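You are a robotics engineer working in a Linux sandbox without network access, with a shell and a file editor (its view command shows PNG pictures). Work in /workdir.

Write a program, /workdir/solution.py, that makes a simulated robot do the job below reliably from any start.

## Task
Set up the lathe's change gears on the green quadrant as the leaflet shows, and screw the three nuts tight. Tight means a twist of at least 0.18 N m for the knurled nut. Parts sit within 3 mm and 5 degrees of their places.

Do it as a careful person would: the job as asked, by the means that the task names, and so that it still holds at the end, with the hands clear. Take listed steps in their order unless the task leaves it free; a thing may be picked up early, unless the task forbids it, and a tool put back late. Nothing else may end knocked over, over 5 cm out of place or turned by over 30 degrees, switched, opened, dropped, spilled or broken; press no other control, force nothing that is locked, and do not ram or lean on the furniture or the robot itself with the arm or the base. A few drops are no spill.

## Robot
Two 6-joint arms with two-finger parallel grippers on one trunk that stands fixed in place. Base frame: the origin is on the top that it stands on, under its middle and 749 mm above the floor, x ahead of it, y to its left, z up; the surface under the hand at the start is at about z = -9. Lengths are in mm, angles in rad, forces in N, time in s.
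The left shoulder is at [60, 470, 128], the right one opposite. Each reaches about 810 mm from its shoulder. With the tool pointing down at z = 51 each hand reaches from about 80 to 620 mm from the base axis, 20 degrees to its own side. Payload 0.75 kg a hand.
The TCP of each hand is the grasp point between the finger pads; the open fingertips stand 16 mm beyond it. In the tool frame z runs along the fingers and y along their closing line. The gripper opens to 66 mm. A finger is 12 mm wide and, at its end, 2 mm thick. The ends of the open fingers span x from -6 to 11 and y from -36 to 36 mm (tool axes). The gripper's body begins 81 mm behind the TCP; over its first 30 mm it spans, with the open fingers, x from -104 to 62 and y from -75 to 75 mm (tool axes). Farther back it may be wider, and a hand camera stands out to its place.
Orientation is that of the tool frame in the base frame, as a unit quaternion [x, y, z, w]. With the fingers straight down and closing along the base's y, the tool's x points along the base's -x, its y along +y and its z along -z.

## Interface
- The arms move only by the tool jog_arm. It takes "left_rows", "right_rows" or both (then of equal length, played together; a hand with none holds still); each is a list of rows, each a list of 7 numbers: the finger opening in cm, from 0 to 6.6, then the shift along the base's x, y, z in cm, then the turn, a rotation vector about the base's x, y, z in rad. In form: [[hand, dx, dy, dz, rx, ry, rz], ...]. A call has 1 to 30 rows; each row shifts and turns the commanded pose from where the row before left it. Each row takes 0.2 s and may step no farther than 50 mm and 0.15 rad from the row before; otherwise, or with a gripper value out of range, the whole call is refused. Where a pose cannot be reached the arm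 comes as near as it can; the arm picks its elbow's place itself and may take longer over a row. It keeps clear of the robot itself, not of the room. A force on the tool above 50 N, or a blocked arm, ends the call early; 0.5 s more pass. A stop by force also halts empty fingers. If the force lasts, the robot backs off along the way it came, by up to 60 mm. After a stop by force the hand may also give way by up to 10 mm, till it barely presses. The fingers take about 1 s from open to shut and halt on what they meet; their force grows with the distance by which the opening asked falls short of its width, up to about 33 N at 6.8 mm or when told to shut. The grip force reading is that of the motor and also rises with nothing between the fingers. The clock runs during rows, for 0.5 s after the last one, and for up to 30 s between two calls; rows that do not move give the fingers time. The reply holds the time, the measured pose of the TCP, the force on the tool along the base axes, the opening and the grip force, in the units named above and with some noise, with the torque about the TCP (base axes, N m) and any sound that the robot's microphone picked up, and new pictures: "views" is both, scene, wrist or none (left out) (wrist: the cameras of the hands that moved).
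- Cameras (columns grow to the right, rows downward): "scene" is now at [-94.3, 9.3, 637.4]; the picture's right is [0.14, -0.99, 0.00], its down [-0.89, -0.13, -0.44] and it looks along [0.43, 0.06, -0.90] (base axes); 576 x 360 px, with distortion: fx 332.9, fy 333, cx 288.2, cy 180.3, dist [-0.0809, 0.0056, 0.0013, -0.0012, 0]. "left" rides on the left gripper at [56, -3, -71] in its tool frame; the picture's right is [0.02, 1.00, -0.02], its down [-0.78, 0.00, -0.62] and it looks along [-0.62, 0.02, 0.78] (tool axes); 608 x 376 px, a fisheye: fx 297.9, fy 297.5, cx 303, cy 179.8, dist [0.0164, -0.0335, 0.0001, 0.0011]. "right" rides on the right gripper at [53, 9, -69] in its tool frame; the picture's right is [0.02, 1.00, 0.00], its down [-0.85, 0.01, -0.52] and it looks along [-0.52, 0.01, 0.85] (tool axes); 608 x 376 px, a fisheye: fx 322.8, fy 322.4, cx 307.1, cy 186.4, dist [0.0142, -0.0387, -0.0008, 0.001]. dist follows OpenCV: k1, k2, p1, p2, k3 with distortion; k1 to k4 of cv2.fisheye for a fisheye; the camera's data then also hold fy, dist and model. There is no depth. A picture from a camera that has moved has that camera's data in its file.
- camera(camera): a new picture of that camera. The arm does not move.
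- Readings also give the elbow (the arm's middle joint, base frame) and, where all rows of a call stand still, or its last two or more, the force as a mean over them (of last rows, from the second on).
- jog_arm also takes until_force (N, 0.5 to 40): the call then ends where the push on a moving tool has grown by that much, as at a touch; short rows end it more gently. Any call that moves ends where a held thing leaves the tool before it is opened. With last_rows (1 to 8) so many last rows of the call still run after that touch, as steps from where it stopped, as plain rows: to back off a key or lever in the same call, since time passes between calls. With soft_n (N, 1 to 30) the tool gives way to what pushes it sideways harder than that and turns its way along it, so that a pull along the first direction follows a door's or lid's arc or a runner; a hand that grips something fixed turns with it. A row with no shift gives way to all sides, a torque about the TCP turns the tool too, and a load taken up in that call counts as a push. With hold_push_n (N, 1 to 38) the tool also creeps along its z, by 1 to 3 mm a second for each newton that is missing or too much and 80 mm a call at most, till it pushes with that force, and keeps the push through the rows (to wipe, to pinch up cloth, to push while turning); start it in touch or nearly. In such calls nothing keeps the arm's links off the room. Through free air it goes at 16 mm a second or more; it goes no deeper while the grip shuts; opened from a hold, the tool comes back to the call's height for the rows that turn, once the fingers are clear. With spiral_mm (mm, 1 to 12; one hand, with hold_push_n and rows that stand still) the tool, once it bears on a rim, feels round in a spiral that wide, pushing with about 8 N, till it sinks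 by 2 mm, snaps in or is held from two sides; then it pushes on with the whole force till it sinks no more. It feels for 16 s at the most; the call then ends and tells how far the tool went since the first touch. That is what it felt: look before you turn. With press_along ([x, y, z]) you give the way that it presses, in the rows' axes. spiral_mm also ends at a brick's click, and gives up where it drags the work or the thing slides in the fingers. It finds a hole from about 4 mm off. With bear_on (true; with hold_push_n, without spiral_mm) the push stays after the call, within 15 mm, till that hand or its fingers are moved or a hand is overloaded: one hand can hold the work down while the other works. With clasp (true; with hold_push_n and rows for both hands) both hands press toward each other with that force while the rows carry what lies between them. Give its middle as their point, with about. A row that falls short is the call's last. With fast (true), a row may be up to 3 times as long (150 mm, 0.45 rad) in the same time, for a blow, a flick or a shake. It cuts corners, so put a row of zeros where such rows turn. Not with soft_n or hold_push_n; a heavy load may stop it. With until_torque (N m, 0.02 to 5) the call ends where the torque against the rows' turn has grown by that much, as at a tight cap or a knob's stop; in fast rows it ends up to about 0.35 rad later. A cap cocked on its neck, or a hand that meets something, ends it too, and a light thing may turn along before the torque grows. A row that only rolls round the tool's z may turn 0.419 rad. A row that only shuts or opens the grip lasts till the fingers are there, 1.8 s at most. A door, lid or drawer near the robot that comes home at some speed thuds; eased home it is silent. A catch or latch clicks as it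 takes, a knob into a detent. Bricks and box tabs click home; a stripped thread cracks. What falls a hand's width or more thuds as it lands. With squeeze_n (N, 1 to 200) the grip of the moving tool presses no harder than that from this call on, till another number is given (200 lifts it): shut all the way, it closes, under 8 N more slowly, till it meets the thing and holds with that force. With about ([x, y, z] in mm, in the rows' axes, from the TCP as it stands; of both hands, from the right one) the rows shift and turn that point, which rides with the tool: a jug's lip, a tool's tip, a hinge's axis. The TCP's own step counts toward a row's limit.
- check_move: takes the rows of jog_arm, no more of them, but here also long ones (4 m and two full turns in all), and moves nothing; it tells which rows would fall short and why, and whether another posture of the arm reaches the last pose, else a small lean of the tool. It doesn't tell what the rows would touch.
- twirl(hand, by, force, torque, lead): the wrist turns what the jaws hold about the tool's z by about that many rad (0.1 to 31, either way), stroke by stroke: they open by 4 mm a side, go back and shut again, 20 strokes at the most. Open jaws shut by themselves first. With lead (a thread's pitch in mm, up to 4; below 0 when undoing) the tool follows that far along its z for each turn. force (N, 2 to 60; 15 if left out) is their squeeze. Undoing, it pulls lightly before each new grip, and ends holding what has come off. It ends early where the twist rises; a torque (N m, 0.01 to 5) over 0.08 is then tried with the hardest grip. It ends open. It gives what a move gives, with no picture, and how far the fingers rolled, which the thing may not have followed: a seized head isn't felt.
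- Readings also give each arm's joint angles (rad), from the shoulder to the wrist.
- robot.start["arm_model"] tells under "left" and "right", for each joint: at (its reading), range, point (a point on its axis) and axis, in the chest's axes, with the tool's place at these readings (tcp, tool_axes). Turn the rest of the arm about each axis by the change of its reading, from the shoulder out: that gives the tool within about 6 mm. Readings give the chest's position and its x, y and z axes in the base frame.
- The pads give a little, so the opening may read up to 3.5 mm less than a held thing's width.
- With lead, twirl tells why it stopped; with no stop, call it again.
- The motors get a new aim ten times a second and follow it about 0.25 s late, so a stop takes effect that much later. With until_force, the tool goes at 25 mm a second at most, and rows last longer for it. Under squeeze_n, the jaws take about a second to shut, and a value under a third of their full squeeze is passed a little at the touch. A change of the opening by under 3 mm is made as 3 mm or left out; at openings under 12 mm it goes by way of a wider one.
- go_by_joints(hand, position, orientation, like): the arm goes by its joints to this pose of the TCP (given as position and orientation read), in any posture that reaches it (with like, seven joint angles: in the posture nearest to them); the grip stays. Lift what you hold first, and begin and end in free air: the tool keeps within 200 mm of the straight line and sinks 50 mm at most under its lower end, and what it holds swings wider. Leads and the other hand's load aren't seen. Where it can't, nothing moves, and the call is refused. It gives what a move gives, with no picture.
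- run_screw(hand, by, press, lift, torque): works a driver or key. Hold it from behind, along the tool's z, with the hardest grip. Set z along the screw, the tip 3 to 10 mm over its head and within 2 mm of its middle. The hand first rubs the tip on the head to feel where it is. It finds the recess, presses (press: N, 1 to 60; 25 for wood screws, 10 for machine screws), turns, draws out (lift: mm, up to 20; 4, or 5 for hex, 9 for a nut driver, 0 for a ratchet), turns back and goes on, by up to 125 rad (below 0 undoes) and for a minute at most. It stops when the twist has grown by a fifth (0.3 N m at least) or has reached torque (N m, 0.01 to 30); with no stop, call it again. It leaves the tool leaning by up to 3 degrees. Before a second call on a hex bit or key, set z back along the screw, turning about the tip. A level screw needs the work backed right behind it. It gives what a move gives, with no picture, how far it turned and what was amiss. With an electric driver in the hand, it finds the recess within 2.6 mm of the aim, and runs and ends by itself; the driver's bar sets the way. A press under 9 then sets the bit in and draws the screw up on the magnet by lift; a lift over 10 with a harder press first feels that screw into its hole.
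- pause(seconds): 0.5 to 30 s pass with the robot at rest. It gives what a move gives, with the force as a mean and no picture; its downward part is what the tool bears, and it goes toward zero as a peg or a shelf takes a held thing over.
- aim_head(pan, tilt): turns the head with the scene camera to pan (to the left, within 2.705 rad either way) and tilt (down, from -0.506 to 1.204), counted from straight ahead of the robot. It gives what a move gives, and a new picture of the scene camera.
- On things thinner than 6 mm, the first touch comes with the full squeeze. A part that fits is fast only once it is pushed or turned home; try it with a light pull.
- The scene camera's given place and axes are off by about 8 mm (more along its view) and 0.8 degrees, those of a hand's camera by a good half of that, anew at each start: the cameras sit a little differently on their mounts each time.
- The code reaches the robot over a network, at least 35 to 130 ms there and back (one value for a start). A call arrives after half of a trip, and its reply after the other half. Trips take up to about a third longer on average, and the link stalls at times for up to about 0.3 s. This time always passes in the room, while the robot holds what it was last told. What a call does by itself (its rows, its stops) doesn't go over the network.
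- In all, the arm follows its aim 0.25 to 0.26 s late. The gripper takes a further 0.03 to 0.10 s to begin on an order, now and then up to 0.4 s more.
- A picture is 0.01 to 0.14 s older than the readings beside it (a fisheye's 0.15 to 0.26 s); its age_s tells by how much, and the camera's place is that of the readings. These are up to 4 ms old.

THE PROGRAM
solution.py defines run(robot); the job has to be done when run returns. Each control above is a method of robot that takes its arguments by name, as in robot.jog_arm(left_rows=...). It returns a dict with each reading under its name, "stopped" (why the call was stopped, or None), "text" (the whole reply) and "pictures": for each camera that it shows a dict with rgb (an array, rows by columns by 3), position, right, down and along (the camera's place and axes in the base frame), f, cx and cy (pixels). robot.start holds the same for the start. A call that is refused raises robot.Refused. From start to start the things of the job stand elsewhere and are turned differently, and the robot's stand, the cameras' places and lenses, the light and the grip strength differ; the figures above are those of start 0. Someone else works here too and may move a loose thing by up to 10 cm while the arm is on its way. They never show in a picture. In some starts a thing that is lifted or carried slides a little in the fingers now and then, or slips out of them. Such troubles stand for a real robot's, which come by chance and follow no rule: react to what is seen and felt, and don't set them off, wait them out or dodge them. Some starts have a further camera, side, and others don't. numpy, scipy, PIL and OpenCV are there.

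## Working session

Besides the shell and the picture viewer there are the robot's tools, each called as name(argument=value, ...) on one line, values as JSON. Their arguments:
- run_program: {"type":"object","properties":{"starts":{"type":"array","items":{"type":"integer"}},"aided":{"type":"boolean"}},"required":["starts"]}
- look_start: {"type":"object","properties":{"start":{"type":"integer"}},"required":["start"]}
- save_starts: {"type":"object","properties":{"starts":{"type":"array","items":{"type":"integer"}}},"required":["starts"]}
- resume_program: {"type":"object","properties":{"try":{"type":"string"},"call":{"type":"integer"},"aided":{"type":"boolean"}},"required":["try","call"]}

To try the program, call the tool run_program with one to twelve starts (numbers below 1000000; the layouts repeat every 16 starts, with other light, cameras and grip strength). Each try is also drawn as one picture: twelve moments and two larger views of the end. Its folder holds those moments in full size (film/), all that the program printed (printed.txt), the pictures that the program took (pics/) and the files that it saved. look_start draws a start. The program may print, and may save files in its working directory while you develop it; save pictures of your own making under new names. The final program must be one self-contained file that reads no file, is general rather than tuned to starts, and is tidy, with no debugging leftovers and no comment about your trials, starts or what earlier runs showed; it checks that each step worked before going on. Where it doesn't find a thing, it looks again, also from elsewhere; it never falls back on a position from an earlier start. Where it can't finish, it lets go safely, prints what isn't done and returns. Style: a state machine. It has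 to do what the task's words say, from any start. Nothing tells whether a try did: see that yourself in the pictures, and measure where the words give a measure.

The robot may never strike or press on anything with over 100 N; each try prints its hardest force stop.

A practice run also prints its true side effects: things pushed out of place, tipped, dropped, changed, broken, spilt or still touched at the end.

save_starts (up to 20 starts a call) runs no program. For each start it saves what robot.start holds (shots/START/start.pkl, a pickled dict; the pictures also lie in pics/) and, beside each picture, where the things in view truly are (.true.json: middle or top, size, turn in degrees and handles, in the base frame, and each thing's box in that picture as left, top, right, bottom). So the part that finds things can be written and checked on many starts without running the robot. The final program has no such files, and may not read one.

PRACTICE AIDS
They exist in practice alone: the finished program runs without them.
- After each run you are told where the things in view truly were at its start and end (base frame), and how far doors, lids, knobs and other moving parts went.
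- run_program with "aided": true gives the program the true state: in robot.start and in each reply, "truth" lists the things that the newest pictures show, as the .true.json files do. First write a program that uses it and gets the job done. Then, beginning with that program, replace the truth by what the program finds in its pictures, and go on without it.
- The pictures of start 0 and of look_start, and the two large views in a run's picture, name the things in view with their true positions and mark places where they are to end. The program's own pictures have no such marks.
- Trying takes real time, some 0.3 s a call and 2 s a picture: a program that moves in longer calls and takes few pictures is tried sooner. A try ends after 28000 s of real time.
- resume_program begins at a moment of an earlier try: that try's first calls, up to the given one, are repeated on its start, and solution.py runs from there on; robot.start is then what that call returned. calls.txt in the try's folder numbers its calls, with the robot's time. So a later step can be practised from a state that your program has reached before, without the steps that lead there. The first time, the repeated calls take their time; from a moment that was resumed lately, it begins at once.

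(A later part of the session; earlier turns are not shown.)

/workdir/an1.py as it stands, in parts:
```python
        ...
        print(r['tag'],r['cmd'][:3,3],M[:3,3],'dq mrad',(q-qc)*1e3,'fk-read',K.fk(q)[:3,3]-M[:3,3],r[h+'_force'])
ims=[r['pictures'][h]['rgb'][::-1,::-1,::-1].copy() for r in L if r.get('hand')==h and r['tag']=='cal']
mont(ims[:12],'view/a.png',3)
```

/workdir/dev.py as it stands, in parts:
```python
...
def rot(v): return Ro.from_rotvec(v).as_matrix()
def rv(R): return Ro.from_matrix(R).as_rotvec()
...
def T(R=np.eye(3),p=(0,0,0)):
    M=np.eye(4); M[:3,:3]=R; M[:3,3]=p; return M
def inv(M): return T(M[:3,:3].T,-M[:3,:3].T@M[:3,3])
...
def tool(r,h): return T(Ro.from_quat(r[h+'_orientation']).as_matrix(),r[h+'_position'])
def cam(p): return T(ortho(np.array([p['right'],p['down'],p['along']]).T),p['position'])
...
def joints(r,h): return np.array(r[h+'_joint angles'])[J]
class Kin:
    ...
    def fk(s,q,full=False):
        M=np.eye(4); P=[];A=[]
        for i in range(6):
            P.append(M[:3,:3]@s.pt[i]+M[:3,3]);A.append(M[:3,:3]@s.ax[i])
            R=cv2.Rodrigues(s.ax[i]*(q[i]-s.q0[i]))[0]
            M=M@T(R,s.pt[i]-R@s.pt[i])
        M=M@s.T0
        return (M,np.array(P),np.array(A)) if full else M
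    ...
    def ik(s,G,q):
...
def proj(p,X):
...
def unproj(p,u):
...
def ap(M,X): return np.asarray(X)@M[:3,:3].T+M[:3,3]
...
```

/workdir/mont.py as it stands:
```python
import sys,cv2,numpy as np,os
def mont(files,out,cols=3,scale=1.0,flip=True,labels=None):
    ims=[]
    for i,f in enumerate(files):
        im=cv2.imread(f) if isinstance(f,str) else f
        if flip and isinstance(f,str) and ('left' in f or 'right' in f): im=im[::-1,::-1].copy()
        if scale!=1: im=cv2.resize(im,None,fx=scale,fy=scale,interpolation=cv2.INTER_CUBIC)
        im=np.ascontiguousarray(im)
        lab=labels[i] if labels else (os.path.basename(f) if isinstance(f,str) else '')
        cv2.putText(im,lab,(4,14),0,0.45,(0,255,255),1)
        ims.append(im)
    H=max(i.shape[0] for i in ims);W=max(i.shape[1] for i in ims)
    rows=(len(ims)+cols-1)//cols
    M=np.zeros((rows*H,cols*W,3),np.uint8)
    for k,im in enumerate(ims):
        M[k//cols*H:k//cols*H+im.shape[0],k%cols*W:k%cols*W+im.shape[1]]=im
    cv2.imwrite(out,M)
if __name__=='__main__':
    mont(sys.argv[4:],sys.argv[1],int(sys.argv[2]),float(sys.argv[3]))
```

View /workdir/view/a.png

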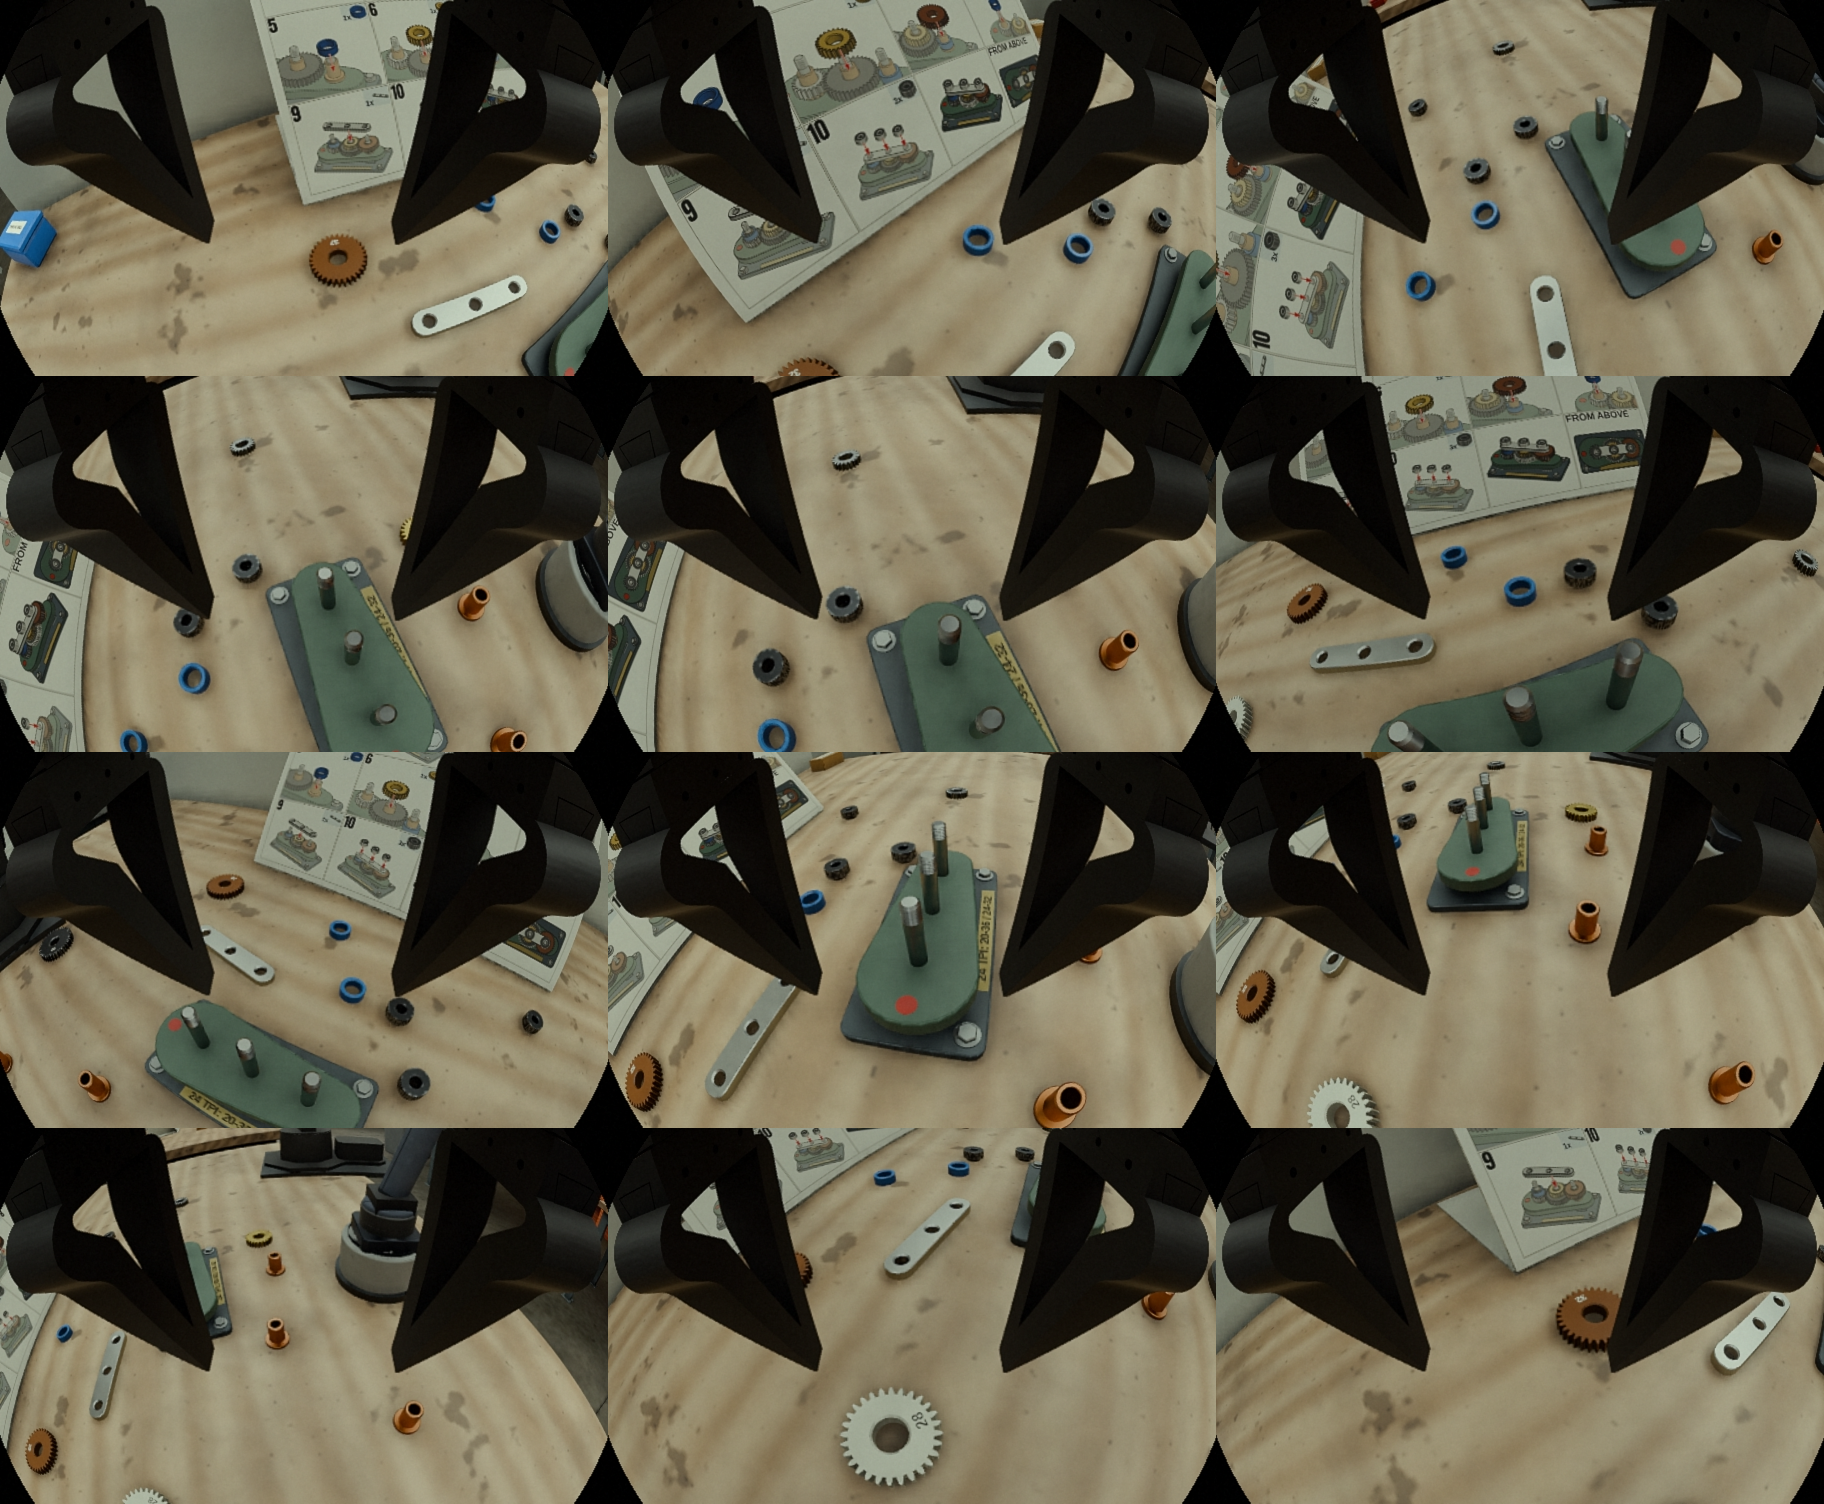

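```bash
cd /workdir; cat > sfm.py <<'EOF'
from dev import *
import sys,time
from scipy.optimize import least_squares
from scipy import sparse
np.set_printoptions(precision=2,suppress=True,linewidth=200)
def fingermask(pics):
    g=np.percentile([cv2.cvtColor(p['rgb'],cv2.COLOR_RGB2GRAY) for p in pics],85,axis=0)
    m=(g>0.55*np.median(g[20:100,200:400])).astype(np.uint8)
    return cv2.erode(m,np.ones((7,7),np.uint8))
def onplane(p,C,u,z):
    d=unproj(p,u)@C[:3,:3].T
    return C[:3,3]+d*((z-C[2,3])/d[...,2])[...,None]
def woodmask(p,m):
    f=np.log(cv2.GaussianBlur(p['rgb'].astype(np.float32),(0,0),1)+8)
    c=np.stack([f[...,0]-f[...,1],f[...,1]-f[...,2],f.mean(-1)],-1)
    med=np.median(c[:150][m[:150]>0],axis=0)
    ok=(np.abs(c-med)<[.09,.17,.6]).all(-1)&(m>0)
    ok=cv2.morphologyEx(ok.astype(np.uint8),cv2.MORPH_CLOSE,np.ones((3,3),np.uint8))
    return cv2.erode(ok,np.ones((5,5),np.uint8))
X0,Y0,NX,NY=-100,-500,750,1000
GX,GY=np.meshgrid(np.arange(NX)+X0,np.arange(NY)+Y0)
def orth(p,C,z,m):
    X=np.stack([GX,GY,np.full(GX.shape,z)],-1)
    Xc=ap(inv(C),X); u=proj(p,Xc).astype(np.float32)
    g=np.log(p['rgb'].astype(np.float32).mean(-1)+8)
    o=cv2.remap(cv2.GaussianBlur(g,(0,0),.7),u[...,0],u[...,1],cv2.INTER_LINEAR)
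    k=cv2.remap(m,u[...,0],u[...,1],cv2.INTER_NEAREST)*(np.hypot(GX-C[0,3],GY-C[1,3])<1.5*(C[2,3]-z))
    k=k.astype(np.float32)
    b=lambda s:cv2.GaussianBlur(o*k,(0,0),s)/(cv2.GaussianBlur(k,(0,0),s)+1e-4)
    return (b(.8)-b(4))*k,k
def match(a,b,S,R=12):
    oa,ka=a;ob,kb=b
    full=lambda k:cv2.blur(k,(2*R+1,2*R+1))>.97
    m=(full(ka)&full(kb)).astype(np.uint8)
    if m.sum()<500: return np.zeros((0,4))
    P=cv2.goodFeaturesToTrack(oa,70,.003,12,mask=m,blockSize=7)
    out=[]
    for x,y in ([] if P is None else P[:,0].astype(int)):
        if min(x,y)<R+S or x+R+S>=NX or y+R+S>=NY: continue
        c=cv2.matchTemplate(ob[y-R-S:y+R+S+1,x-R-S:x+R+S+1],oa[y-R:y+R+1,x-R:x+R+1],cv2.TM_CCOEFF_NORMED)
        _,v,_,(i,j)=cv2.minMaxLoc(c)
        if v<.7 or min(i,j)==0 or max(i,j)==2*S: continue
        sub=lambda l,c0,r:.5*(l-r)/(l-2*c0+r-1e-9)
        out.append([x+X0,y+Y0,x+X0+i-S+sub(*c[j,i-1:i+2]),y+Y0+j-S+sub(*c[j-1:j+2,i])])
    out=np.array(out).reshape(-1,4)
    if S>6:
        if len(out)<8: return out[:0]
        H,k=cv2.findHomography(out[:,:2],out[:,2:],cv2.RANSAC,1.)
        if H is None or k.sum()<7: return out[:0]
        out=out[k[:,0]>0]
    return out
def solve(V,z):
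    n=len(V); C0=np.array([v['C0'] for v in V]); x=np.zeros(n*6)
    def poses(x):
        x=x.reshape(n,6); return Ro.from_rotvec(x[:,3:]/200).as_matrix()@C0[:,:3,:3],C0[:,:3,3]+x[:,:3]
    for S in(45,12,3):
        Rr,t=poses(x)
        for i,v in enumerate(V): v['C']=T(Rr[i],t[i])
        O=[orth(v['p'],v['C'],z,v['m']) for v in V]
        I=[];Jn=[];A=[];B=[]
        for i in range(n):
            for j in range(i):
                if V[i]['tag']!='cal' and V[j]['tag']!='cal' and (i-j)>2: continue
                m=match(O[i],O[j],S)
                if not len(m): continue
                ray=lambda v,xy:(np.c_[xy,np.full(len(xy),z)]-v['C'][:3,3])@v['C'][:3,:3]
                I+=[i]*len(m);Jn+=[j]*len(m);A.append(ray(V[i],m[:,:2]));B.append(ray(V[j],m[:,2:]))
        I=np.array(I);Jn=np.array(Jn);A=np.vstack(A);B=np.vstack(B)
        def hit(x,I,A):
            Rr,t=poses(x); d=np.einsum('nij,nj->ni',Rr[I],A); return t[I,:2]+d[:,:2]*((z-t[I,2])/d[:,2])[:,None]
        for it in range(25):
            e=hit(x,I,A)-hit(x,Jn,B); N=len(e)
            sc=max(.3,2*np.median(np.linalg.norm(e,axis=1))); w=1/np.sqrt(1+(e**2).sum(1)/sc**2)
            rows=[];cols=[];vals=[]
            for k in range(6):
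                d=np.zeros((n,6));d[:,k]=1e-3
                for ii,a,sg in((I,A,1),(Jn,B,-1)):
                    g=sg*(hit(x+d.ravel(),ii,a)-hit(x,ii,a))/1e-3*w[:,None]
                    rows.append(np.arange(2*N));cols.append(np.repeat(ii*6+k,2));vals.append(g.ravel())
            Jm=sparse.csr_matrix((np.concatenate(vals),(np.concatenate(rows),np.concatenate(cols))),shape=(2*N,6*n))
            P=np.eye(6*n)*(sc/10)**2
            zz=np.zeros((n,6));zz[:,2]=1;zz=zz.ravel();P=P+np.outer(zz,zz)*100
            x=x-np.linalg.solve((Jm.T@Jm).toarray()+P,Jm.T@(e*w[:,None]).ravel()+P@x)
        print('S',S,'n',N,'med',np.median(np.linalg.norm(e,axis=1)))
    Rr,t=poses(x)
    for i,v in enumerate(V): v['C']=T(Rr[i],t[i]); v['n']=int(((I==i)|(Jn==i))[np.linalg.norm(e,axis=1)<.5].sum())
if __name__=='__main__':
    for s,z in [(0,-9),(1,-4),(3,-4),(9,-7)]:
        L=pickle.load(open(f'runs/004_start{s}/log.pkl','rb'));V=[]
        for h in('left','right'):
            rr=[r for r in L if r.get('hand')==h and h in r['pictures']]
            fm=fingermask([r['pictures'][h] for r in rr if r['tag']=='cal'])
            V+=[dict(h=h,tag=r['tag'],p=r['pictures'][h],C0=cam(r['pictures'][h]),M=tool(r,h),q=joints(r,h),m=woodmask(r['pictures'][h],fm),cmd=r['cmd'],F=r[h+'_force']) for r in rr]
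        solve(V,z); pickle.dump((L[0],V,z),open(f'sfm{s}.pkl','wb'))
        O=[orth(v['p'],v['C'],z,v['m']) for v in V if v['tag']=='cal']
        cv2.imwrite(f'view/mos{s}.png',np.clip(128+sum(o[0] for o in O)/(sum(o[1] for o in O)+1e-3)*900,0,255).T[::-1,::-1])
EOF
time python3 sfm.py
```

```text
S 45 n 16206 med 0.3393793176560128
S 12 n 32322 med 0.2830065695599722
S 3 n 38551 med 0.31919038403232597
S 45 n 22964 med 0.3600432051991851
S 12 n 25578 med 0.29763017590677354
S 3 n 31306 med 0.3608305878278238
S 45 n 15345 med 0.36119953385347775
S 12 n 20052 med 0.24805873402604833
S 3 n 24164 med 0.29942989645273765
S 45 n 16711 med 0.3802493298068289
S 12 n 20386 med 0.28873033885450783
S 3 n 25447 med 0.36161091110640714[ WARN:0@79.825] global loadsave.cpp:1063 imwrite_ Unsupported depth image for selected encoder is fallbacked to CV_8U.

real	4m51.455s
user	4m45.392s
sys	0m8.413s
```

View /workdir/view/mos9.png

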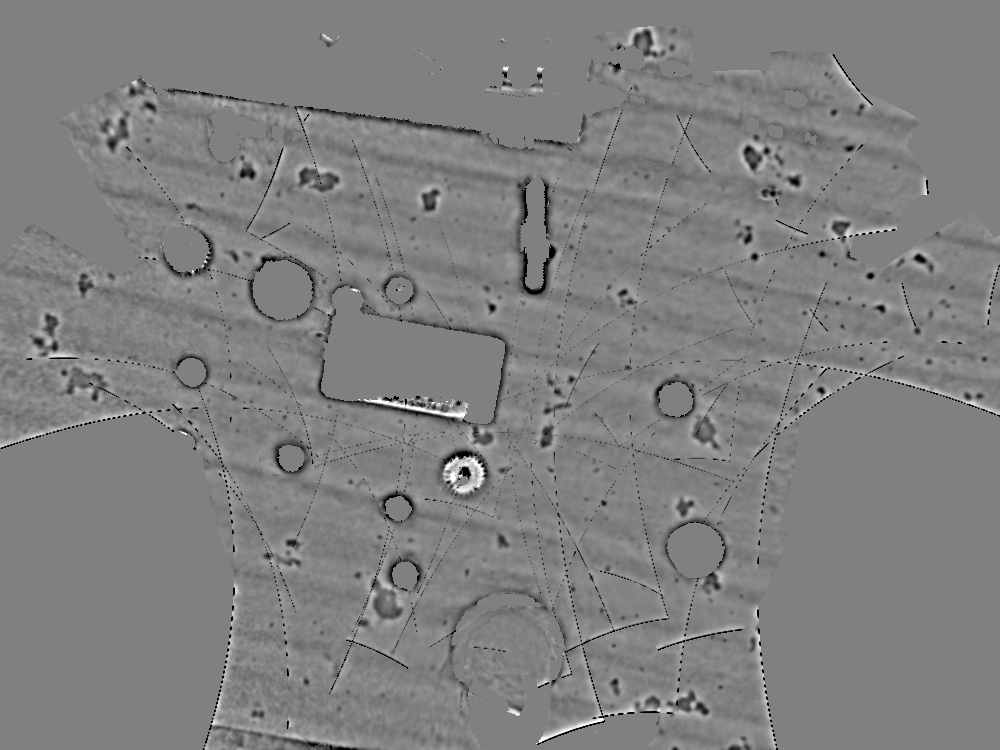

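```bash
cd /workdir; cat > an2.py <<'EOF'
from dev import *
from scipy.optimize import least_squares
np.set_printoptions(precision=1,suppress=True,linewidth=200)
for s in (0,1,3,9):
  st,V,z=pickle.load(open(f'sfm{s}.pkl','rb'))
  for h in('left','right'):
    K=Kin(st,h); W=[v for v in V if v['h']==h and v['n']>80]
    X0=inv(W[0]['M'])@W[0]['C0']
    for v in W:
        M,P,A=K.fk(v['q'],True); v['Mq']=M
        v['lev']=np.array([np.cross(P[4]-P[i],[0,0,-1])@A[i] for i in (1,2)]+[np.cross(M[:3,3]-P[i],[0,0,-1])@A[i] for i in (3,4)])/300
        v['le']=np.cross(P[2]-P[1],[0,0,-1])@A[1]/300
        v['dc']=K.ik(v['cmd'],v['q'])[0]-v['q']
    mid=np.mean([v['dc'] for v in W],0)
    def res(x,mode,ret=False):
        out=[]
        for v in W:
            dq=x[:6].copy()
            if mode>=1: dq[1:3]+=x[17:19]*v['lev'][:2]
            if mode>=2: dq[3:5]+=x[19:21]*v['lev'][2:]; dq[1]+=x[21]*v['le']
            if mode>=3: dq+=x[22:28]*(v['dc']-mid)*100
            Cm=K.fk(v['q']+dq/1e3)@inv(v['Mq'])@v['C0']@T(rot(x[9:12]/1e3),x[6:9])
            C=v['C'].copy(); C[:3,3]=(C[:3,3]-[250,0,z])*(1+x[16]/1e3)+[250,0,z]
            C=T(Rz(x[15]/1e3),x[12:15])@C
            A_,B_=Cm@inv(X0),C@inv(X0)
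            out.append(np.r_[B_[:3,3]-A_[:3,3],rv(B_[:3,:3]@A_[:3,:3].T)*200])
        out=np.array(out)
        if ret: return out
        return np.r_[out.ravel(),x[:6]/100,x[6:9]/10,x[9:12]/20,x[12:17]/100,x[17:]/50]
    raw=res(np.zeros(28),0,True); print(s,h,len(W),'raw mean',raw.mean(0),'sd',raw.std(0))
    for mode in range(4):
        x=least_squares(res,np.zeros(28),args=(mode,)).x
        e=res(x,mode,True)
        print('   mode',mode,'rms',np.round(e.std(0),2).tolist(),'off',x[:6],'cam',x[6:12],'g',x[12:17],x[17:[17,19,22,28][mode]])
        if s==0 and h=='left' and mode==2:
            for v,a in zip(W,e): print('      ',v['tag'],v['n'],a,(v['dc']-mid)*1e3)
EOF
python3 an2.py
```

```text
0 left 28 raw mean [ -3.1  -3.1   0.9   2.9 -16.8 -23.2] sd [3.6 1.7 1.5 2.8 1.2 2.3]
   mode 0 rms [0.42, 0.32, 0.7, 0.2, 0.34, 0.18] off [ 28.1  14.   -5.5 -90.1 -33.3 -40.1] cam [ 0.1  0.7 -4.5 -3.5 -3.2 -0.6] g [11.7 -6.6 -1.2 22.2  2.2] []
   mode 1 rms [0.41, 0.35, 0.68, 0.21, 0.31, 0.17] off [ 28.    7.9  -8.  -89.8 -32.1 -40.4] cam [ 0.1  0.5 -4.2 -3.2 -3.  -0.5] g [11.5 -6.1 -0.6 22.3  1.6] [2.3 4. ]
   mode 2 rms [0.4, 0.34, 0.68, 0.2, 0.27, 0.17] off [ 27.9  -3.9  -1.6 -89.6 -30.3 -40.9] cam [ 0.1  1.5 -5.4 -2.9 -3.  -0.4] g [11.4 -6.3  1.5 22.2  1.7] [ 14.9  -5.1 -10.8 -14.5 -13.3]
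       cal 587 [-0.1 -0.4  1.1  0.  -0.1 -0.1] [ -6.4  16.  -11.6  13.6  12.3  -3.1]
       cal 416 [-0.3 -0.3  1.   0.2 -0.6 -0.1] [-10.1  17.8 -26.9   5.9  20.   -8.9]
       cal 1229 [-0.2 -0.2  0.1  0.1  0.   0. ] [  9.3   0.3   5.7 -12.4 -12.    5.4]
       cal 1739 [-0.1 -0.1 -0.3 -0.2  0.1 -0. ] [ 2.   1.3  2.8 -0.6 -5.2  5.8]
       cal 1946 [-0.   0.2 -0.   0.2  0.2  0.1] [-5.8  0.9  3.9 -2.6 -8.1 -8.9]
       cal 1070 [ 0.   0.1 -0.4 -0.2  0.1 -0.2] [ -4.5 -11.5  -6.4  19.3  19.5  -4.9]
       cal 922 [ 0.  -0.2 -0.1  0.  -0.2 -0.3] [-19.9 -21.9  -0.8  38.3  -1.5 -12.6]
       cal 561 [ 0.1  0.3 -1.1  0.1  0.1  0.2] [ 1.2 -4.1  4.2  3.   4.6 -2.6]
       cal 375 [ 0.2  0.  -0.9  0.3  0.3  0.2] [ 7.5 -1.4 15.3  0.3 -5.   2.7]
       cal 741 [-0.2 -0.2 -0.8  0.1  0.5 -0.3] [ 9.3  4.8  9.1 -2.1 -2.  -3.4]
       cal 360 [ 0.1  0.1 -0.4  0.3 -0.1  0.3] [  0.3  24.2 -13.1   1.6   5.8  12. ]
       cal 235 [ 0.1  0.1  0.9  0.4 -0.5  0.2] [ -5.6  19.5 -12.8   3.3   5.1   9.5]
       cal 245 [ 0.1  0.2  1.2 -0.  -0.9  0.1] [-0.   8.3  0.1 -5.6 -8.7  7.1]
       cal 885 [ 0.5  0.   0.4 -0.2 -0.1 -0.1] [  2.7  10.8 -23.4   1.7  19.5   6.4]
       cal 1728 [-0.4 -0.5  0.   0.1  0.  -0.2] [  0.  -20.5  -1.5  -4.3  -0.3 -11.8]
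       base 752 [ 0.1  0.1  0.1 -0.   0.2  0. ] [ 1.6  6.2  9.3 -4.6 -7.1 -1.2]
       step0 860 [-0.3 -0.1  1.  -0.5 -0.2 -0. ] [-3.8  5.2 -0.8 -4.6 -3.  -5.6]
       step0 867 [-1.  -0.   0.2  0.1 -0.  -0.2] [-4.8  4.5 -6.5 -4.6 -1.6 -5.6]
       step0 865 [0.1 0.  0.1 0.  0.  0.1] [ 2.5 -1.8  4.  -4.6 -5.9  1.8]
       step0 870 [ 1.5  0.5 -0.1 -0.   0.1  0.3] [ 4.6 -9.8 16.3 -4.6 -4.1  3.8]
       step1 832 [ 0.  -0.1 -0.1 -0.   0.   0.1] [  1.3 -24.1  15.5  -4.6  -6.    0.5]
       step1 832 [ 0.4 -1.1 -0.8  0.1 -0.1  0.1] [ -3.8 -19.6  12.9  -4.6  -5.9  -4.6]
       step1 833 [-0.4  0.6 -1.2  0.5  0.2  0. ] [-0.4 -6.7 -3.6 -4.6 -1.4 -1.2]
       step1 875 [-0.1  0.5  0.  -0.1  0.  -0.1] [ 4.6  3.2 -2.7 -4.6 -0.1  3.8]
       step2 890 [-0.1  0.  -0.8  0.2  0.1 -0.1] [ 4.6  0.2 -1.4 -4.6 -2.4  3.8]
       step2 892 [ 0.1 -0.1 -0.3 -0.1  0.1 -0.2] [ 4.6 -3.9 -2.9 -4.6 -0.9  3.8]
       step2 825 [-0.2  0.3  0.   0.2  0.2 -0. ] [ 4.6 -1.2  6.2 -4.6 -3.6  3.8]
       step2 790 [-0.  -0.1  1.  -0.   0.   0.1] [ 4.6  3.2  9.3 -4.6 -2.1  3.8]
   mode 3 rms [0.37, 0.34, 0.58, 0.22, 0.25, 0.17] off [ 27.5  -4.1   0.3 -87.8 -29.2 -42.4] cam [ 0.2  1.7 -5.8 -0.4 -1.9  0.5] g [11.5 -6.4  2.7 21.7  1.7] [ 14.3  -9.2 -12.2 -12.1 -12.7  -0.8  -0.7   0.   -1.5  -0.3  -0.1]
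0 right 28 raw mean [-1.9  3.8 -0.4  0.   4.  22.1] sd [2.9 3.1 0.4 1.4 1.2 0.5]
   mode 0 rms [0.41, 0.28, 0.38, 0.21, 0.13, 0.17] off [ -13.9    0.6    0.7   16.7   11.2 -139.4] cam [-5.3  3.1 -0.2  3.1  0.8 -5.8] g [ 6.8 -9.9  1.  16.5  2.4] []
   mode 1 rms [0.4, 0.28, 0.38, 0.21, 0.12, 0.17] off [ -14.    -1.5   -2.7   16.8   11.2 -139.5] cam [-5.3  3.2 -0.3  3.2  0.7 -5.8] g [  6.7 -10.2   1.4  16.5   1.9] [0.6 4.7]
   mode 2 rms [0.4, 0.28, 0.38, 0.2, 0.12, 0.17] off [ -13.9   -5.5   -0.5   16.8   12.  -139.4] cam [-5.3  3.3 -0.4  3.2  0.7 -5.9] g [  6.8 -10.1   1.8  16.5   2. ] [ 4.9  1.5 -1.6 -2.6 -4.5]
   mode 3 rms [0.38, 0.3, 0.35, 0.19, 0.12, 0.15] off [ -13.9   -5.9    1.9   18.    12.4 -139.7] cam [-5.3  3.3 -0.6  4.5 -0.2 -6.3] g [  6.7 -10.    2.3  16.5   2.3] [ 4.5 -1.6 -2.2 -5.4 -3.8 -0.4 -0.3 -0.3 -0.8 -0.7  0.3]
1 left 28 raw mean [ 3.9 -0.1  2.2  6.1 -3.9  2.3] sd [4.1 4.2 1.3 0.6 1.3 1. ]
   mode 0 rms [0.5, 0.37, 0.45, 0.25, 0.22, 0.19] off [  9.2   0.7  -3.8 -31.7  23.2  36.3] cam [  1.7  -1.2 -10.5  -1.7   1.7  -1.5] g [-3.6  1.6 -0.4 11.  41.8] []
   mode 1 rms [0.49, 0.38, 0.45, 0.22, 0.2, 0.18] off [  9.2   8.   -7.2 -32.   20.7  36.4] cam [  1.8  -1.2 -10.6  -1.9   1.5  -1.8] g [-3.4  1.2 -1.5 10.9 42. ] [-3.2  3.9]
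   mode 2 rms [0.5, 0.37, 0.45, 0.22, 0.19, 0.18] off [  9.2   7.1  -6.6 -31.9  20.9  36.3] cam [  1.8  -1.1 -10.8  -1.8   1.6  -1.7] g [-3.4  1.2 -1.3 10.9 42.1] [-2.4  3.  -5.2  5.4 -0.7]
   mode 3 rms [0.46, 0.32, 0.39, 0.2, 0.2, 0.17] off [  9.3   1.6  -5.3 -31.   21.5  36.4] cam [  1.5  -0.7 -11.   -0.9   2.3  -1.3] g [-3.7  1.  -0.3 11.1 41.9] [ 1.7  1.7 -7.3  7.6 -4.5 -0.9 -0.2 -0.9 -0.5 -0.6 -1.1]
1 right 27 raw mean [-2.9  2.8 -6.4  0.9  1.2  1.3] sd [3.  4.9 1.3 0.5 0.6 0.4]
   mode 0 rms [0.5, 0.3, 0.62, 0.56, 0.34, 0.41] off [ -6.4  -7.6  -2.1   3.7  13.3 -19.4] cam [ 3.8 -2.3  2.  -5.4  3.   0.5] g [-0.2 -1.   0.9  6.3 42.1] []
   mode 1 rms [0.47, 0.31, 0.58, 0.54, 0.36, 0.41] off [ -6.2  -4.3  11.3   3.4  15.1 -19. ] cam [ 3.7 -2.7  2.3 -5.5  3.3  0.7] g [ 0.1 -0.2  0.3  6.2 43.8] [ -0.4 -18.6]
   mode 2 rms [0.47, 0.32, 0.56, 0.53, 0.36, 0.41] off [ -6.2   9.3   4.4   3.4  12.2 -18.9] cam [ 3.7 -2.8  2.6 -5.8  3.5  0.7] g [ 0.  -0.4 -0.8  6.2 43.7] [-14.9  -8.2  15.1  -2.1  15.1]
   mode 3 rms [0.38, 0.27, 0.49, 0.52, 0.38, 0.39] off [ -6.7   9.8   8.4   3.5  10.4 -19.6] cam [ 4.2 -1.7  1.6 -6.1  3.5  0.5] g [-0.2 -0.3 -0.   6.5 44.2] [-16.5  -9.6  14.7  -2.2  17.6  -1.5   0.   -0.6   0.3  -0.4  -1.4]
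3 left 28 raw mean [-0.6  3.5  3.7  4.9 -5.5  2.6] sd [5.7 4.7 1.  1.2 1.1 1.2]
   mode 0 rms [0.38, 0.35, 0.36, 0.46, 0.25, 0.17] off [ -6.9  -3.7   3.6 -40.5   6.7   6.8] cam [  0.7  -4.8 -11.3   2.   -1.9  -2.1] g [ 5.1 10.4 -0.4 -8.7 24.8] []
   mode 1 rms [0.38, 0.34, 0.36, 0.46, 0.25, 0.16] off [ -6.9  -0.7   0.  -40.7   5.2   6.9] cam [  0.7  -4.8 -11.4   1.9  -2.   -2.1] g [ 5.2 10.4 -0.9 -8.7 24.7] [-1.5  4.4]
   mode 2 rms [0.37, 0.32, 0.36, 0.44, 0.27, 0.15] off [ -6.8   6.1  -3.4 -40.5   4.2   7.1] cam [  0.7  -5.1 -10.9   2.   -1.9  -2. ] g [ 5.2 10.5 -1.8 -8.6 24.7] [-9.   9.3 -3.3 19.5  8.1]
   mode 3 rms [0.34, 0.3, 0.31, 0.42, 0.3, 0.15] off [ -6.7   4.9  -4.  -40.7   3.4   7.7] cam [  0.5  -4.7 -11.1   1.9  -2.2  -2. ] g [ 5.  10.3 -1.6 -8.4 24.1] [-7.6 11.  -1.4 15.4  6.4 -0.5  0.1 -0.5  0.   0.5 -0.4]
3 right 28 raw mean [ 3.4  1.9 -2.  11.8  3.8 -9. ] sd [4.  1.9 1.4 0.7 2.7 1.1]
   mode 0 rms [0.44, 0.26, 0.74, 0.46, 0.22, 0.27] off [  6.4 -11.7   4.   42.8 -38.3  44.4] cam [-8.  -2.1 -2.5 -1.5  1.9  6.1] g [-4.   9.7  2.1 -7.7 26.8] []
   mode 1 rms [0.42, 0.26, 0.72, 0.44, 0.2, 0.27] off [  6.6 -12.4  19.7  42.7 -35.3  44.7] cam [-8.  -2.4 -2.3 -1.6  1.8  6.2] g [-3.8 10.2  2.2 -7.8 28.1] [  1.3 -20.6]
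   mode 2 rms [0.42, 0.26, 0.71, 0.44, 0.2, 0.27] off [  6.5   0.3  12.7  42.8 -37.9  44.5] cam [-8.  -2.1 -2.5 -1.5  1.8  6.2] g [-3.9 10.1  1.8 -7.8 27.9] [-12.2 -10.7  -3.3  -0.8  14. ]
   mode 3 rms [0.38, 0.23, 0.61, 0.42, 0.21, 0.19] off [  6.3  -0.4  12.1  42.5 -40.8  44.1] cam [-7.6 -1.2 -3.4 -1.2  2.4  6.6] g [-4.1 10.1  2.3 -7.6 28.1] [-12.2  -7.3  -0.5   2.8  15.   -0.9   0.4  -0.5  -0.    0.1  -1.2]
9 left 25 raw mean [-1.2 -4.9  3.7 -3.6  9.6 -4.1] sd [1.3 1.7 0.4 1.2 0.8 0.9]
   mode 0 rms [0.3, 0.26, 0.26, 0.17, 0.28, 0.15] off [-12.7   2.4  -7.7  45.5   7.7 -53.2] cam [ 2.8  3.  -1.   3.3 -7.6 -2.9] g [  0.1   5.1  -0.4 -12.5   1.9] []
   mode 1 rms [0.27, 0.26, 0.25, 0.18, 0.25, 0.14] off [-12.6  11.  -15.3  45.2   4.9 -53.2] cam [ 2.8  3.  -1.1  3.  -7.8 -3.1] g [  0.4   4.8  -1.5 -12.5   1.5] [-3.8  8. ]
   mode 2 rms [0.27, 0.26, 0.25, 0.18, 0.25, 0.14] off [-12.6   9.  -14.3  45.3   5.  -53.3] cam [ 2.8  3.3 -1.4  3.1 -7.7 -3.1] g [  0.4   4.8  -1.  -12.5   1.5] [-1.7  6.7 -4.  -2.9 -2.2]
   mode 3 rms [0.25, 0.23, 0.24, 0.16, 0.22, 0.14] off [-12.9   6.7 -11.5  46.1   4.8 -54. ] cam [ 2.7  3.4 -1.5  4.2 -7.2 -2.6] g [  0.4   4.8  -0.8 -12.8   1.7] [-0.2  3.7 -4.6 -5.  -2.8 -0.6  0.1 -0.2 -0.8 -0.1 -1.2]
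9 right 28 raw mean [-2.   6.3 -2.   7.  -3.9  4.8] sd [3.2 2.1 0.6 1.1 1.3 0.3]
   mode 0 rms [0.38, 0.26, 0.33, 0.19, 0.11, 0.11] off [  7.6  -3.1   1.   -6.2 -41.7 -10.1] cam [-0.3  2.9  3.8  2.9  5.7  3.5] g [ 5.4  7.1  0.9 -4.7  5. ] []
   mode 1 rms [0.37, 0.26, 0.31, 0.18, 0.1, 0.11] off [  7.8  -1.8   9.1  -6.2 -40.6 -10. ] cam [-0.3  2.7  3.8  2.8  5.8  3.5] g [ 5.5  7.5  0.7 -4.7  5.9] [  0.  -10.8]
   mode 2 rms [0.37, 0.26, 0.3, 0.18, 0.1, 0.11] off [  7.7   3.4   6.2  -6.2 -41.8 -10. ] cam [-0.3  2.9  3.6  2.9  5.7  3.5] g [ 5.5  7.4  0.7 -4.7  5.8] [-5.5 -6.6 -2.7 -1.1  5.7]
   mode 3 rms [0.31, 0.24, 0.26, 0.19, 0.1, 0.14] off [  7.7   5.5   7.4  -6.6 -43.6 -10. ] cam [-0.   3.7  3.2  2.5  6.1  3.8] g [ 5.3  7.6  1.  -4.7  5.8] [-7.8 -5.6 -1.3 -0.5  8.  -0.9 -0.  -0.5  0.2 -0.2 -0.5]
```

```bash
cd /workdir
python3 -c "
import pickle
L=pickle.load(open('runs/003_start0/log.pkl','rb'))
base=set(L[1].keys())
for r in L[1:]:
    print({k:r[k] for k in r if k not in base and 'mean' not in k and 'joints allow' not in k} or '',end=' ')
print(L[1].keys())
print([r['pictures']['left']['age_s'] for r in L if 'left' in r['pictures']])
print([(r['left_gripper_width'],r['left_finger_force']) for r in L[9:14]])
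"
cat > an3.py <<'EOF'
from dev import *
from mont import mont
st,V,z=pickle.load(open('sfm0.pkl','rb'))
ims=[]
for i in (7,5,3):
    ims.append(V[i]['p']['rgb'][::-1,::-1,::-1])
a=cv2.resize(ims[0][50:320,220:400],None,fx=4,fy=4,interpolation=cv2.INTER_CUBIC)
L=pickle.load(open('runs/003_start0/log.pkl','rb'))
b=cv2.resize(L[10]['pictures']['left']['rgb'][::-1,::-1,::-1][106:376,350:608],None,fx=4,fy=4,interpolation=cv2.INTER_CUBIC)
cv2.imwrite('view/a.png',cv2.convertScaleAbs(np.hstack([a,b]),alpha=1.4))
EOF
python3 an3.py
```

```text
  {'left hand out of reach, approached as far as the arm can': 'row 3 (row 3: the arm is stretched; short by 25.0 mm and 0.0 rad)'}            {'left hand out of reach, approached as far as the arm can': "row 4 (row 4: the arm would meet the robot's body; short by 32.0 mm and 0.0 rad)"}      dict_keys(['stopped', 'text', 'clock', 'left_position', 'left_orientation', 'left_force', 'left_mean force', 'left_ft_torque', 'left_gripper_width', 'left_finger_force', 'left_joint angles', 'left_elbow', 'right_position', 'right_orientation', 'right_force', 'right_mean force', 'right_ft_torque', 'right_gripper_width', 'right_finger_force', 'right_joint angles', 'right_elbow', "right joints allow a turn about the tool's z of", 'chest position', 'chest axes', 'head pan, tilt', 'truth', 'pictures'])
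[0.222, 0.232, 0.235, 0.212, 0.227, 0.207, 0.211, 0.216, 0.239, 0.229, 0.209, 0.21, 0.224, 0.237, 0.209, 0.213, 0.227]
[(65.9, 0.2), (65.9, 0.0), (24.6, 0.0), (0.0, 25.7), (65.9, 0.2)]
```

View /workdir/view/a.png

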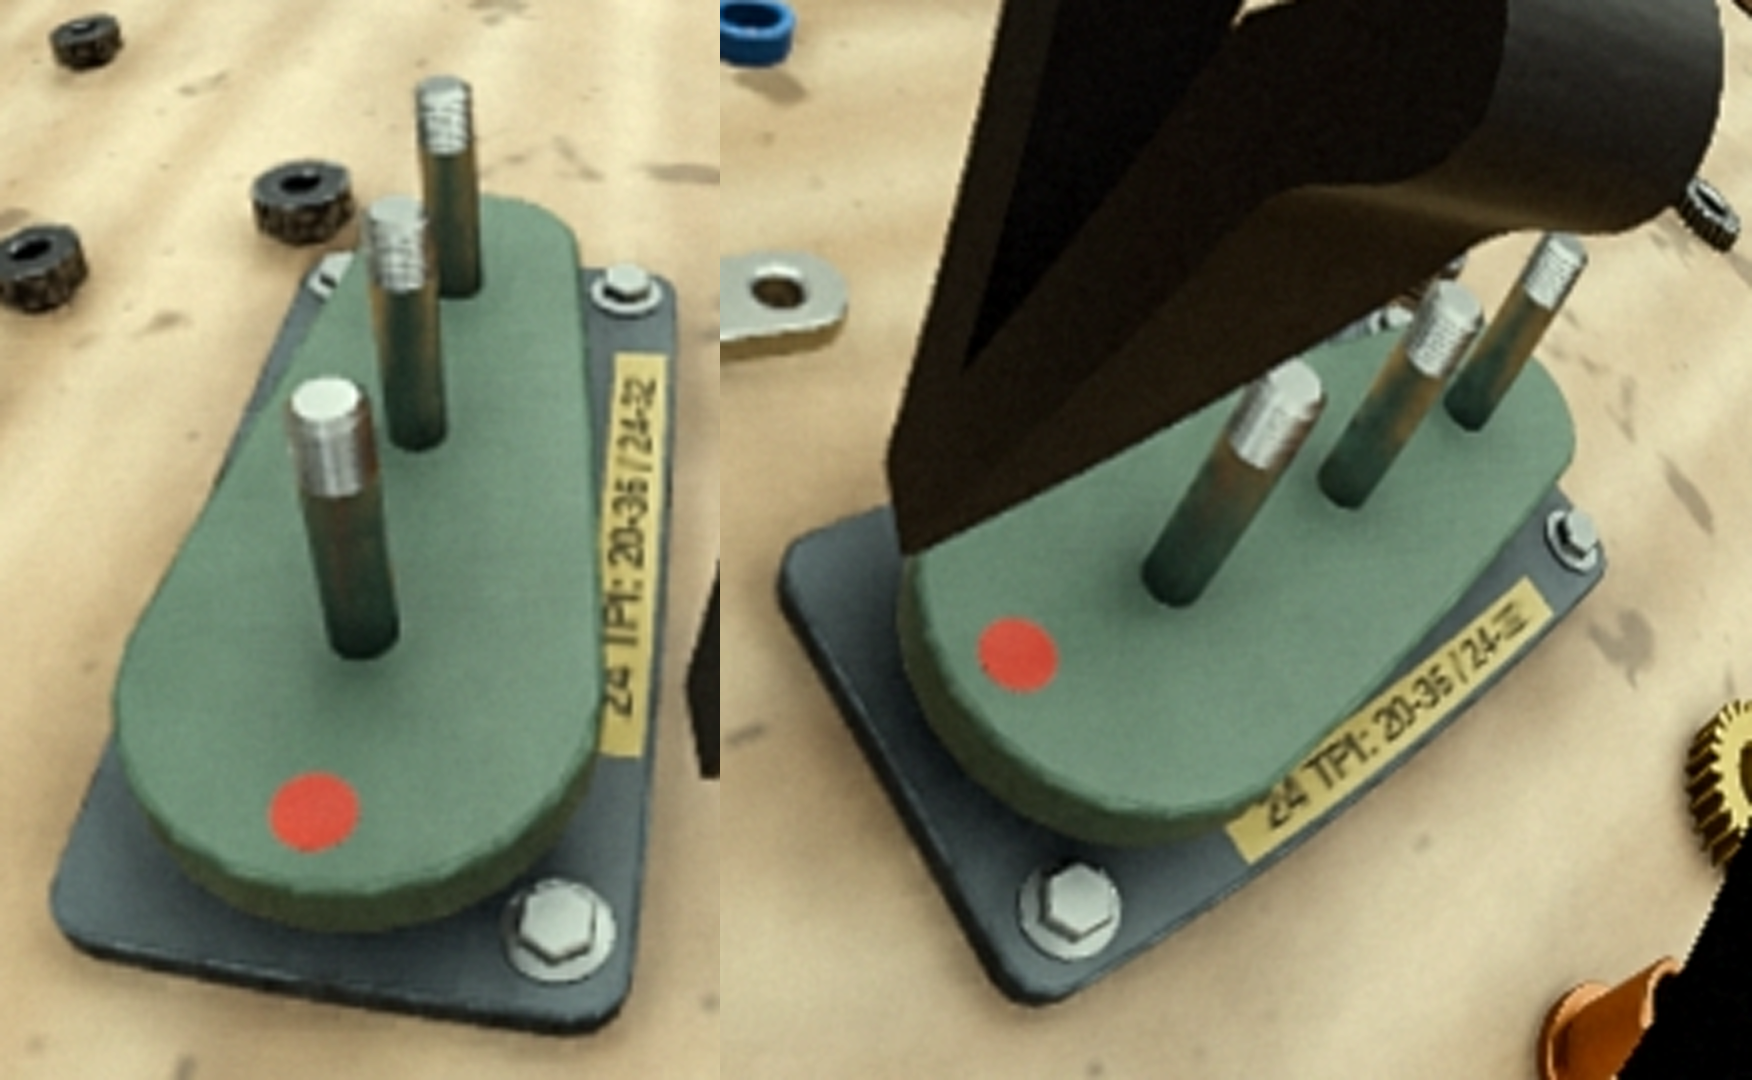

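```bash
cd /workdir; cat > an3.py <<'EOF'
from dev import *
from mont import mont
np.set_printoptions(precision=2,suppress=True)
def tri(Cs,ds):
    A=sum(np.eye(3)-np.outer(d,d) for d in ds); b=sum((np.eye(3)-np.outer(d,d))@c for c,d in zip(Cs,ds))
    X=np.linalg.solve(A,b); return X,np.array([np.linalg.norm(np.cross(X-c,d)) for c,d in zip(Cs,ds)])
for s in (9,0):
    st,V,z=pickle.load(open(f'sfm{s}.pkl','rb'))
    Cs=[];ds=[]
    for v in V:
        if v['n']<200 or v['tag']!='cal':continue
        f=v['p']['rgb'].astype(float)+5
        m=((f[...,0]>1.9*f[...,1])&(f[...,2]>.6*f[...,1])&(f[...,0]>110)).astype(np.uint8)
        n,l,S,c=cv2.connectedComponentsWithStats(m)
        for i in range(1,n):
            d=v['C'][:3,:3]@unproj(v['p'],c[i]); P=v['C'][:3,3]+d*(12-v['C'][2,3])/d[2]
            if S[i,4]>60 and np.hypot(*(P[:2]-([228,85] if s==0 else [292,155])))<25: Cs.append(v['C'][:3,3]);ds.append(d)
    X,e=tri(Cs,ds); k=e<1.5; X,e=tri(np.array(Cs)[k],np.array(ds)[k]); print(s,X,X[2]-z,e)
W=[v for v in V if v['tag'] in('cal','base') and np.hypot(*(v['C'][:2,3]-[240,20]))<130 and v['n']>300]
ims=[]
for zz in (X[2],-1,50,53,56,59):
    gy,gx=np.meshgrid(120-np.arange(800)*.25,290-np.arange(440)*.25)
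    O=[]
    for v in W:
        u=proj(v['p'],ap(inv(v['C']),np.stack([gx,gy,gx*0+zz],-1))).astype(np.float32)
        o=cv2.remap(v['p']['rgb'],u[...,0],u[...,1],cv2.INTER_CUBIC).astype(float); o[o.max(-1)<35]=np.nan; O.append(o)
    ims.append(np.clip(np.nan_to_num(np.nanmedian(O,0))*1.4,0,255).astype(np.uint8)[...,::-1])
mont(ims,'view/a.png',2,labels=['dot',-1,50,53,56,59].__repr__()[1:-1].split(','))
EOF
python3 an3.py 2>/dev/null
```

```text
9 [293.9  157.31  23.77] 30.765685288336485 [0.47 0.23 0.14 0.35]
0 [211.13  89.96  20.66] 29.656726457946522 [0.15 0.03 0.04 0.25 0.43]
```

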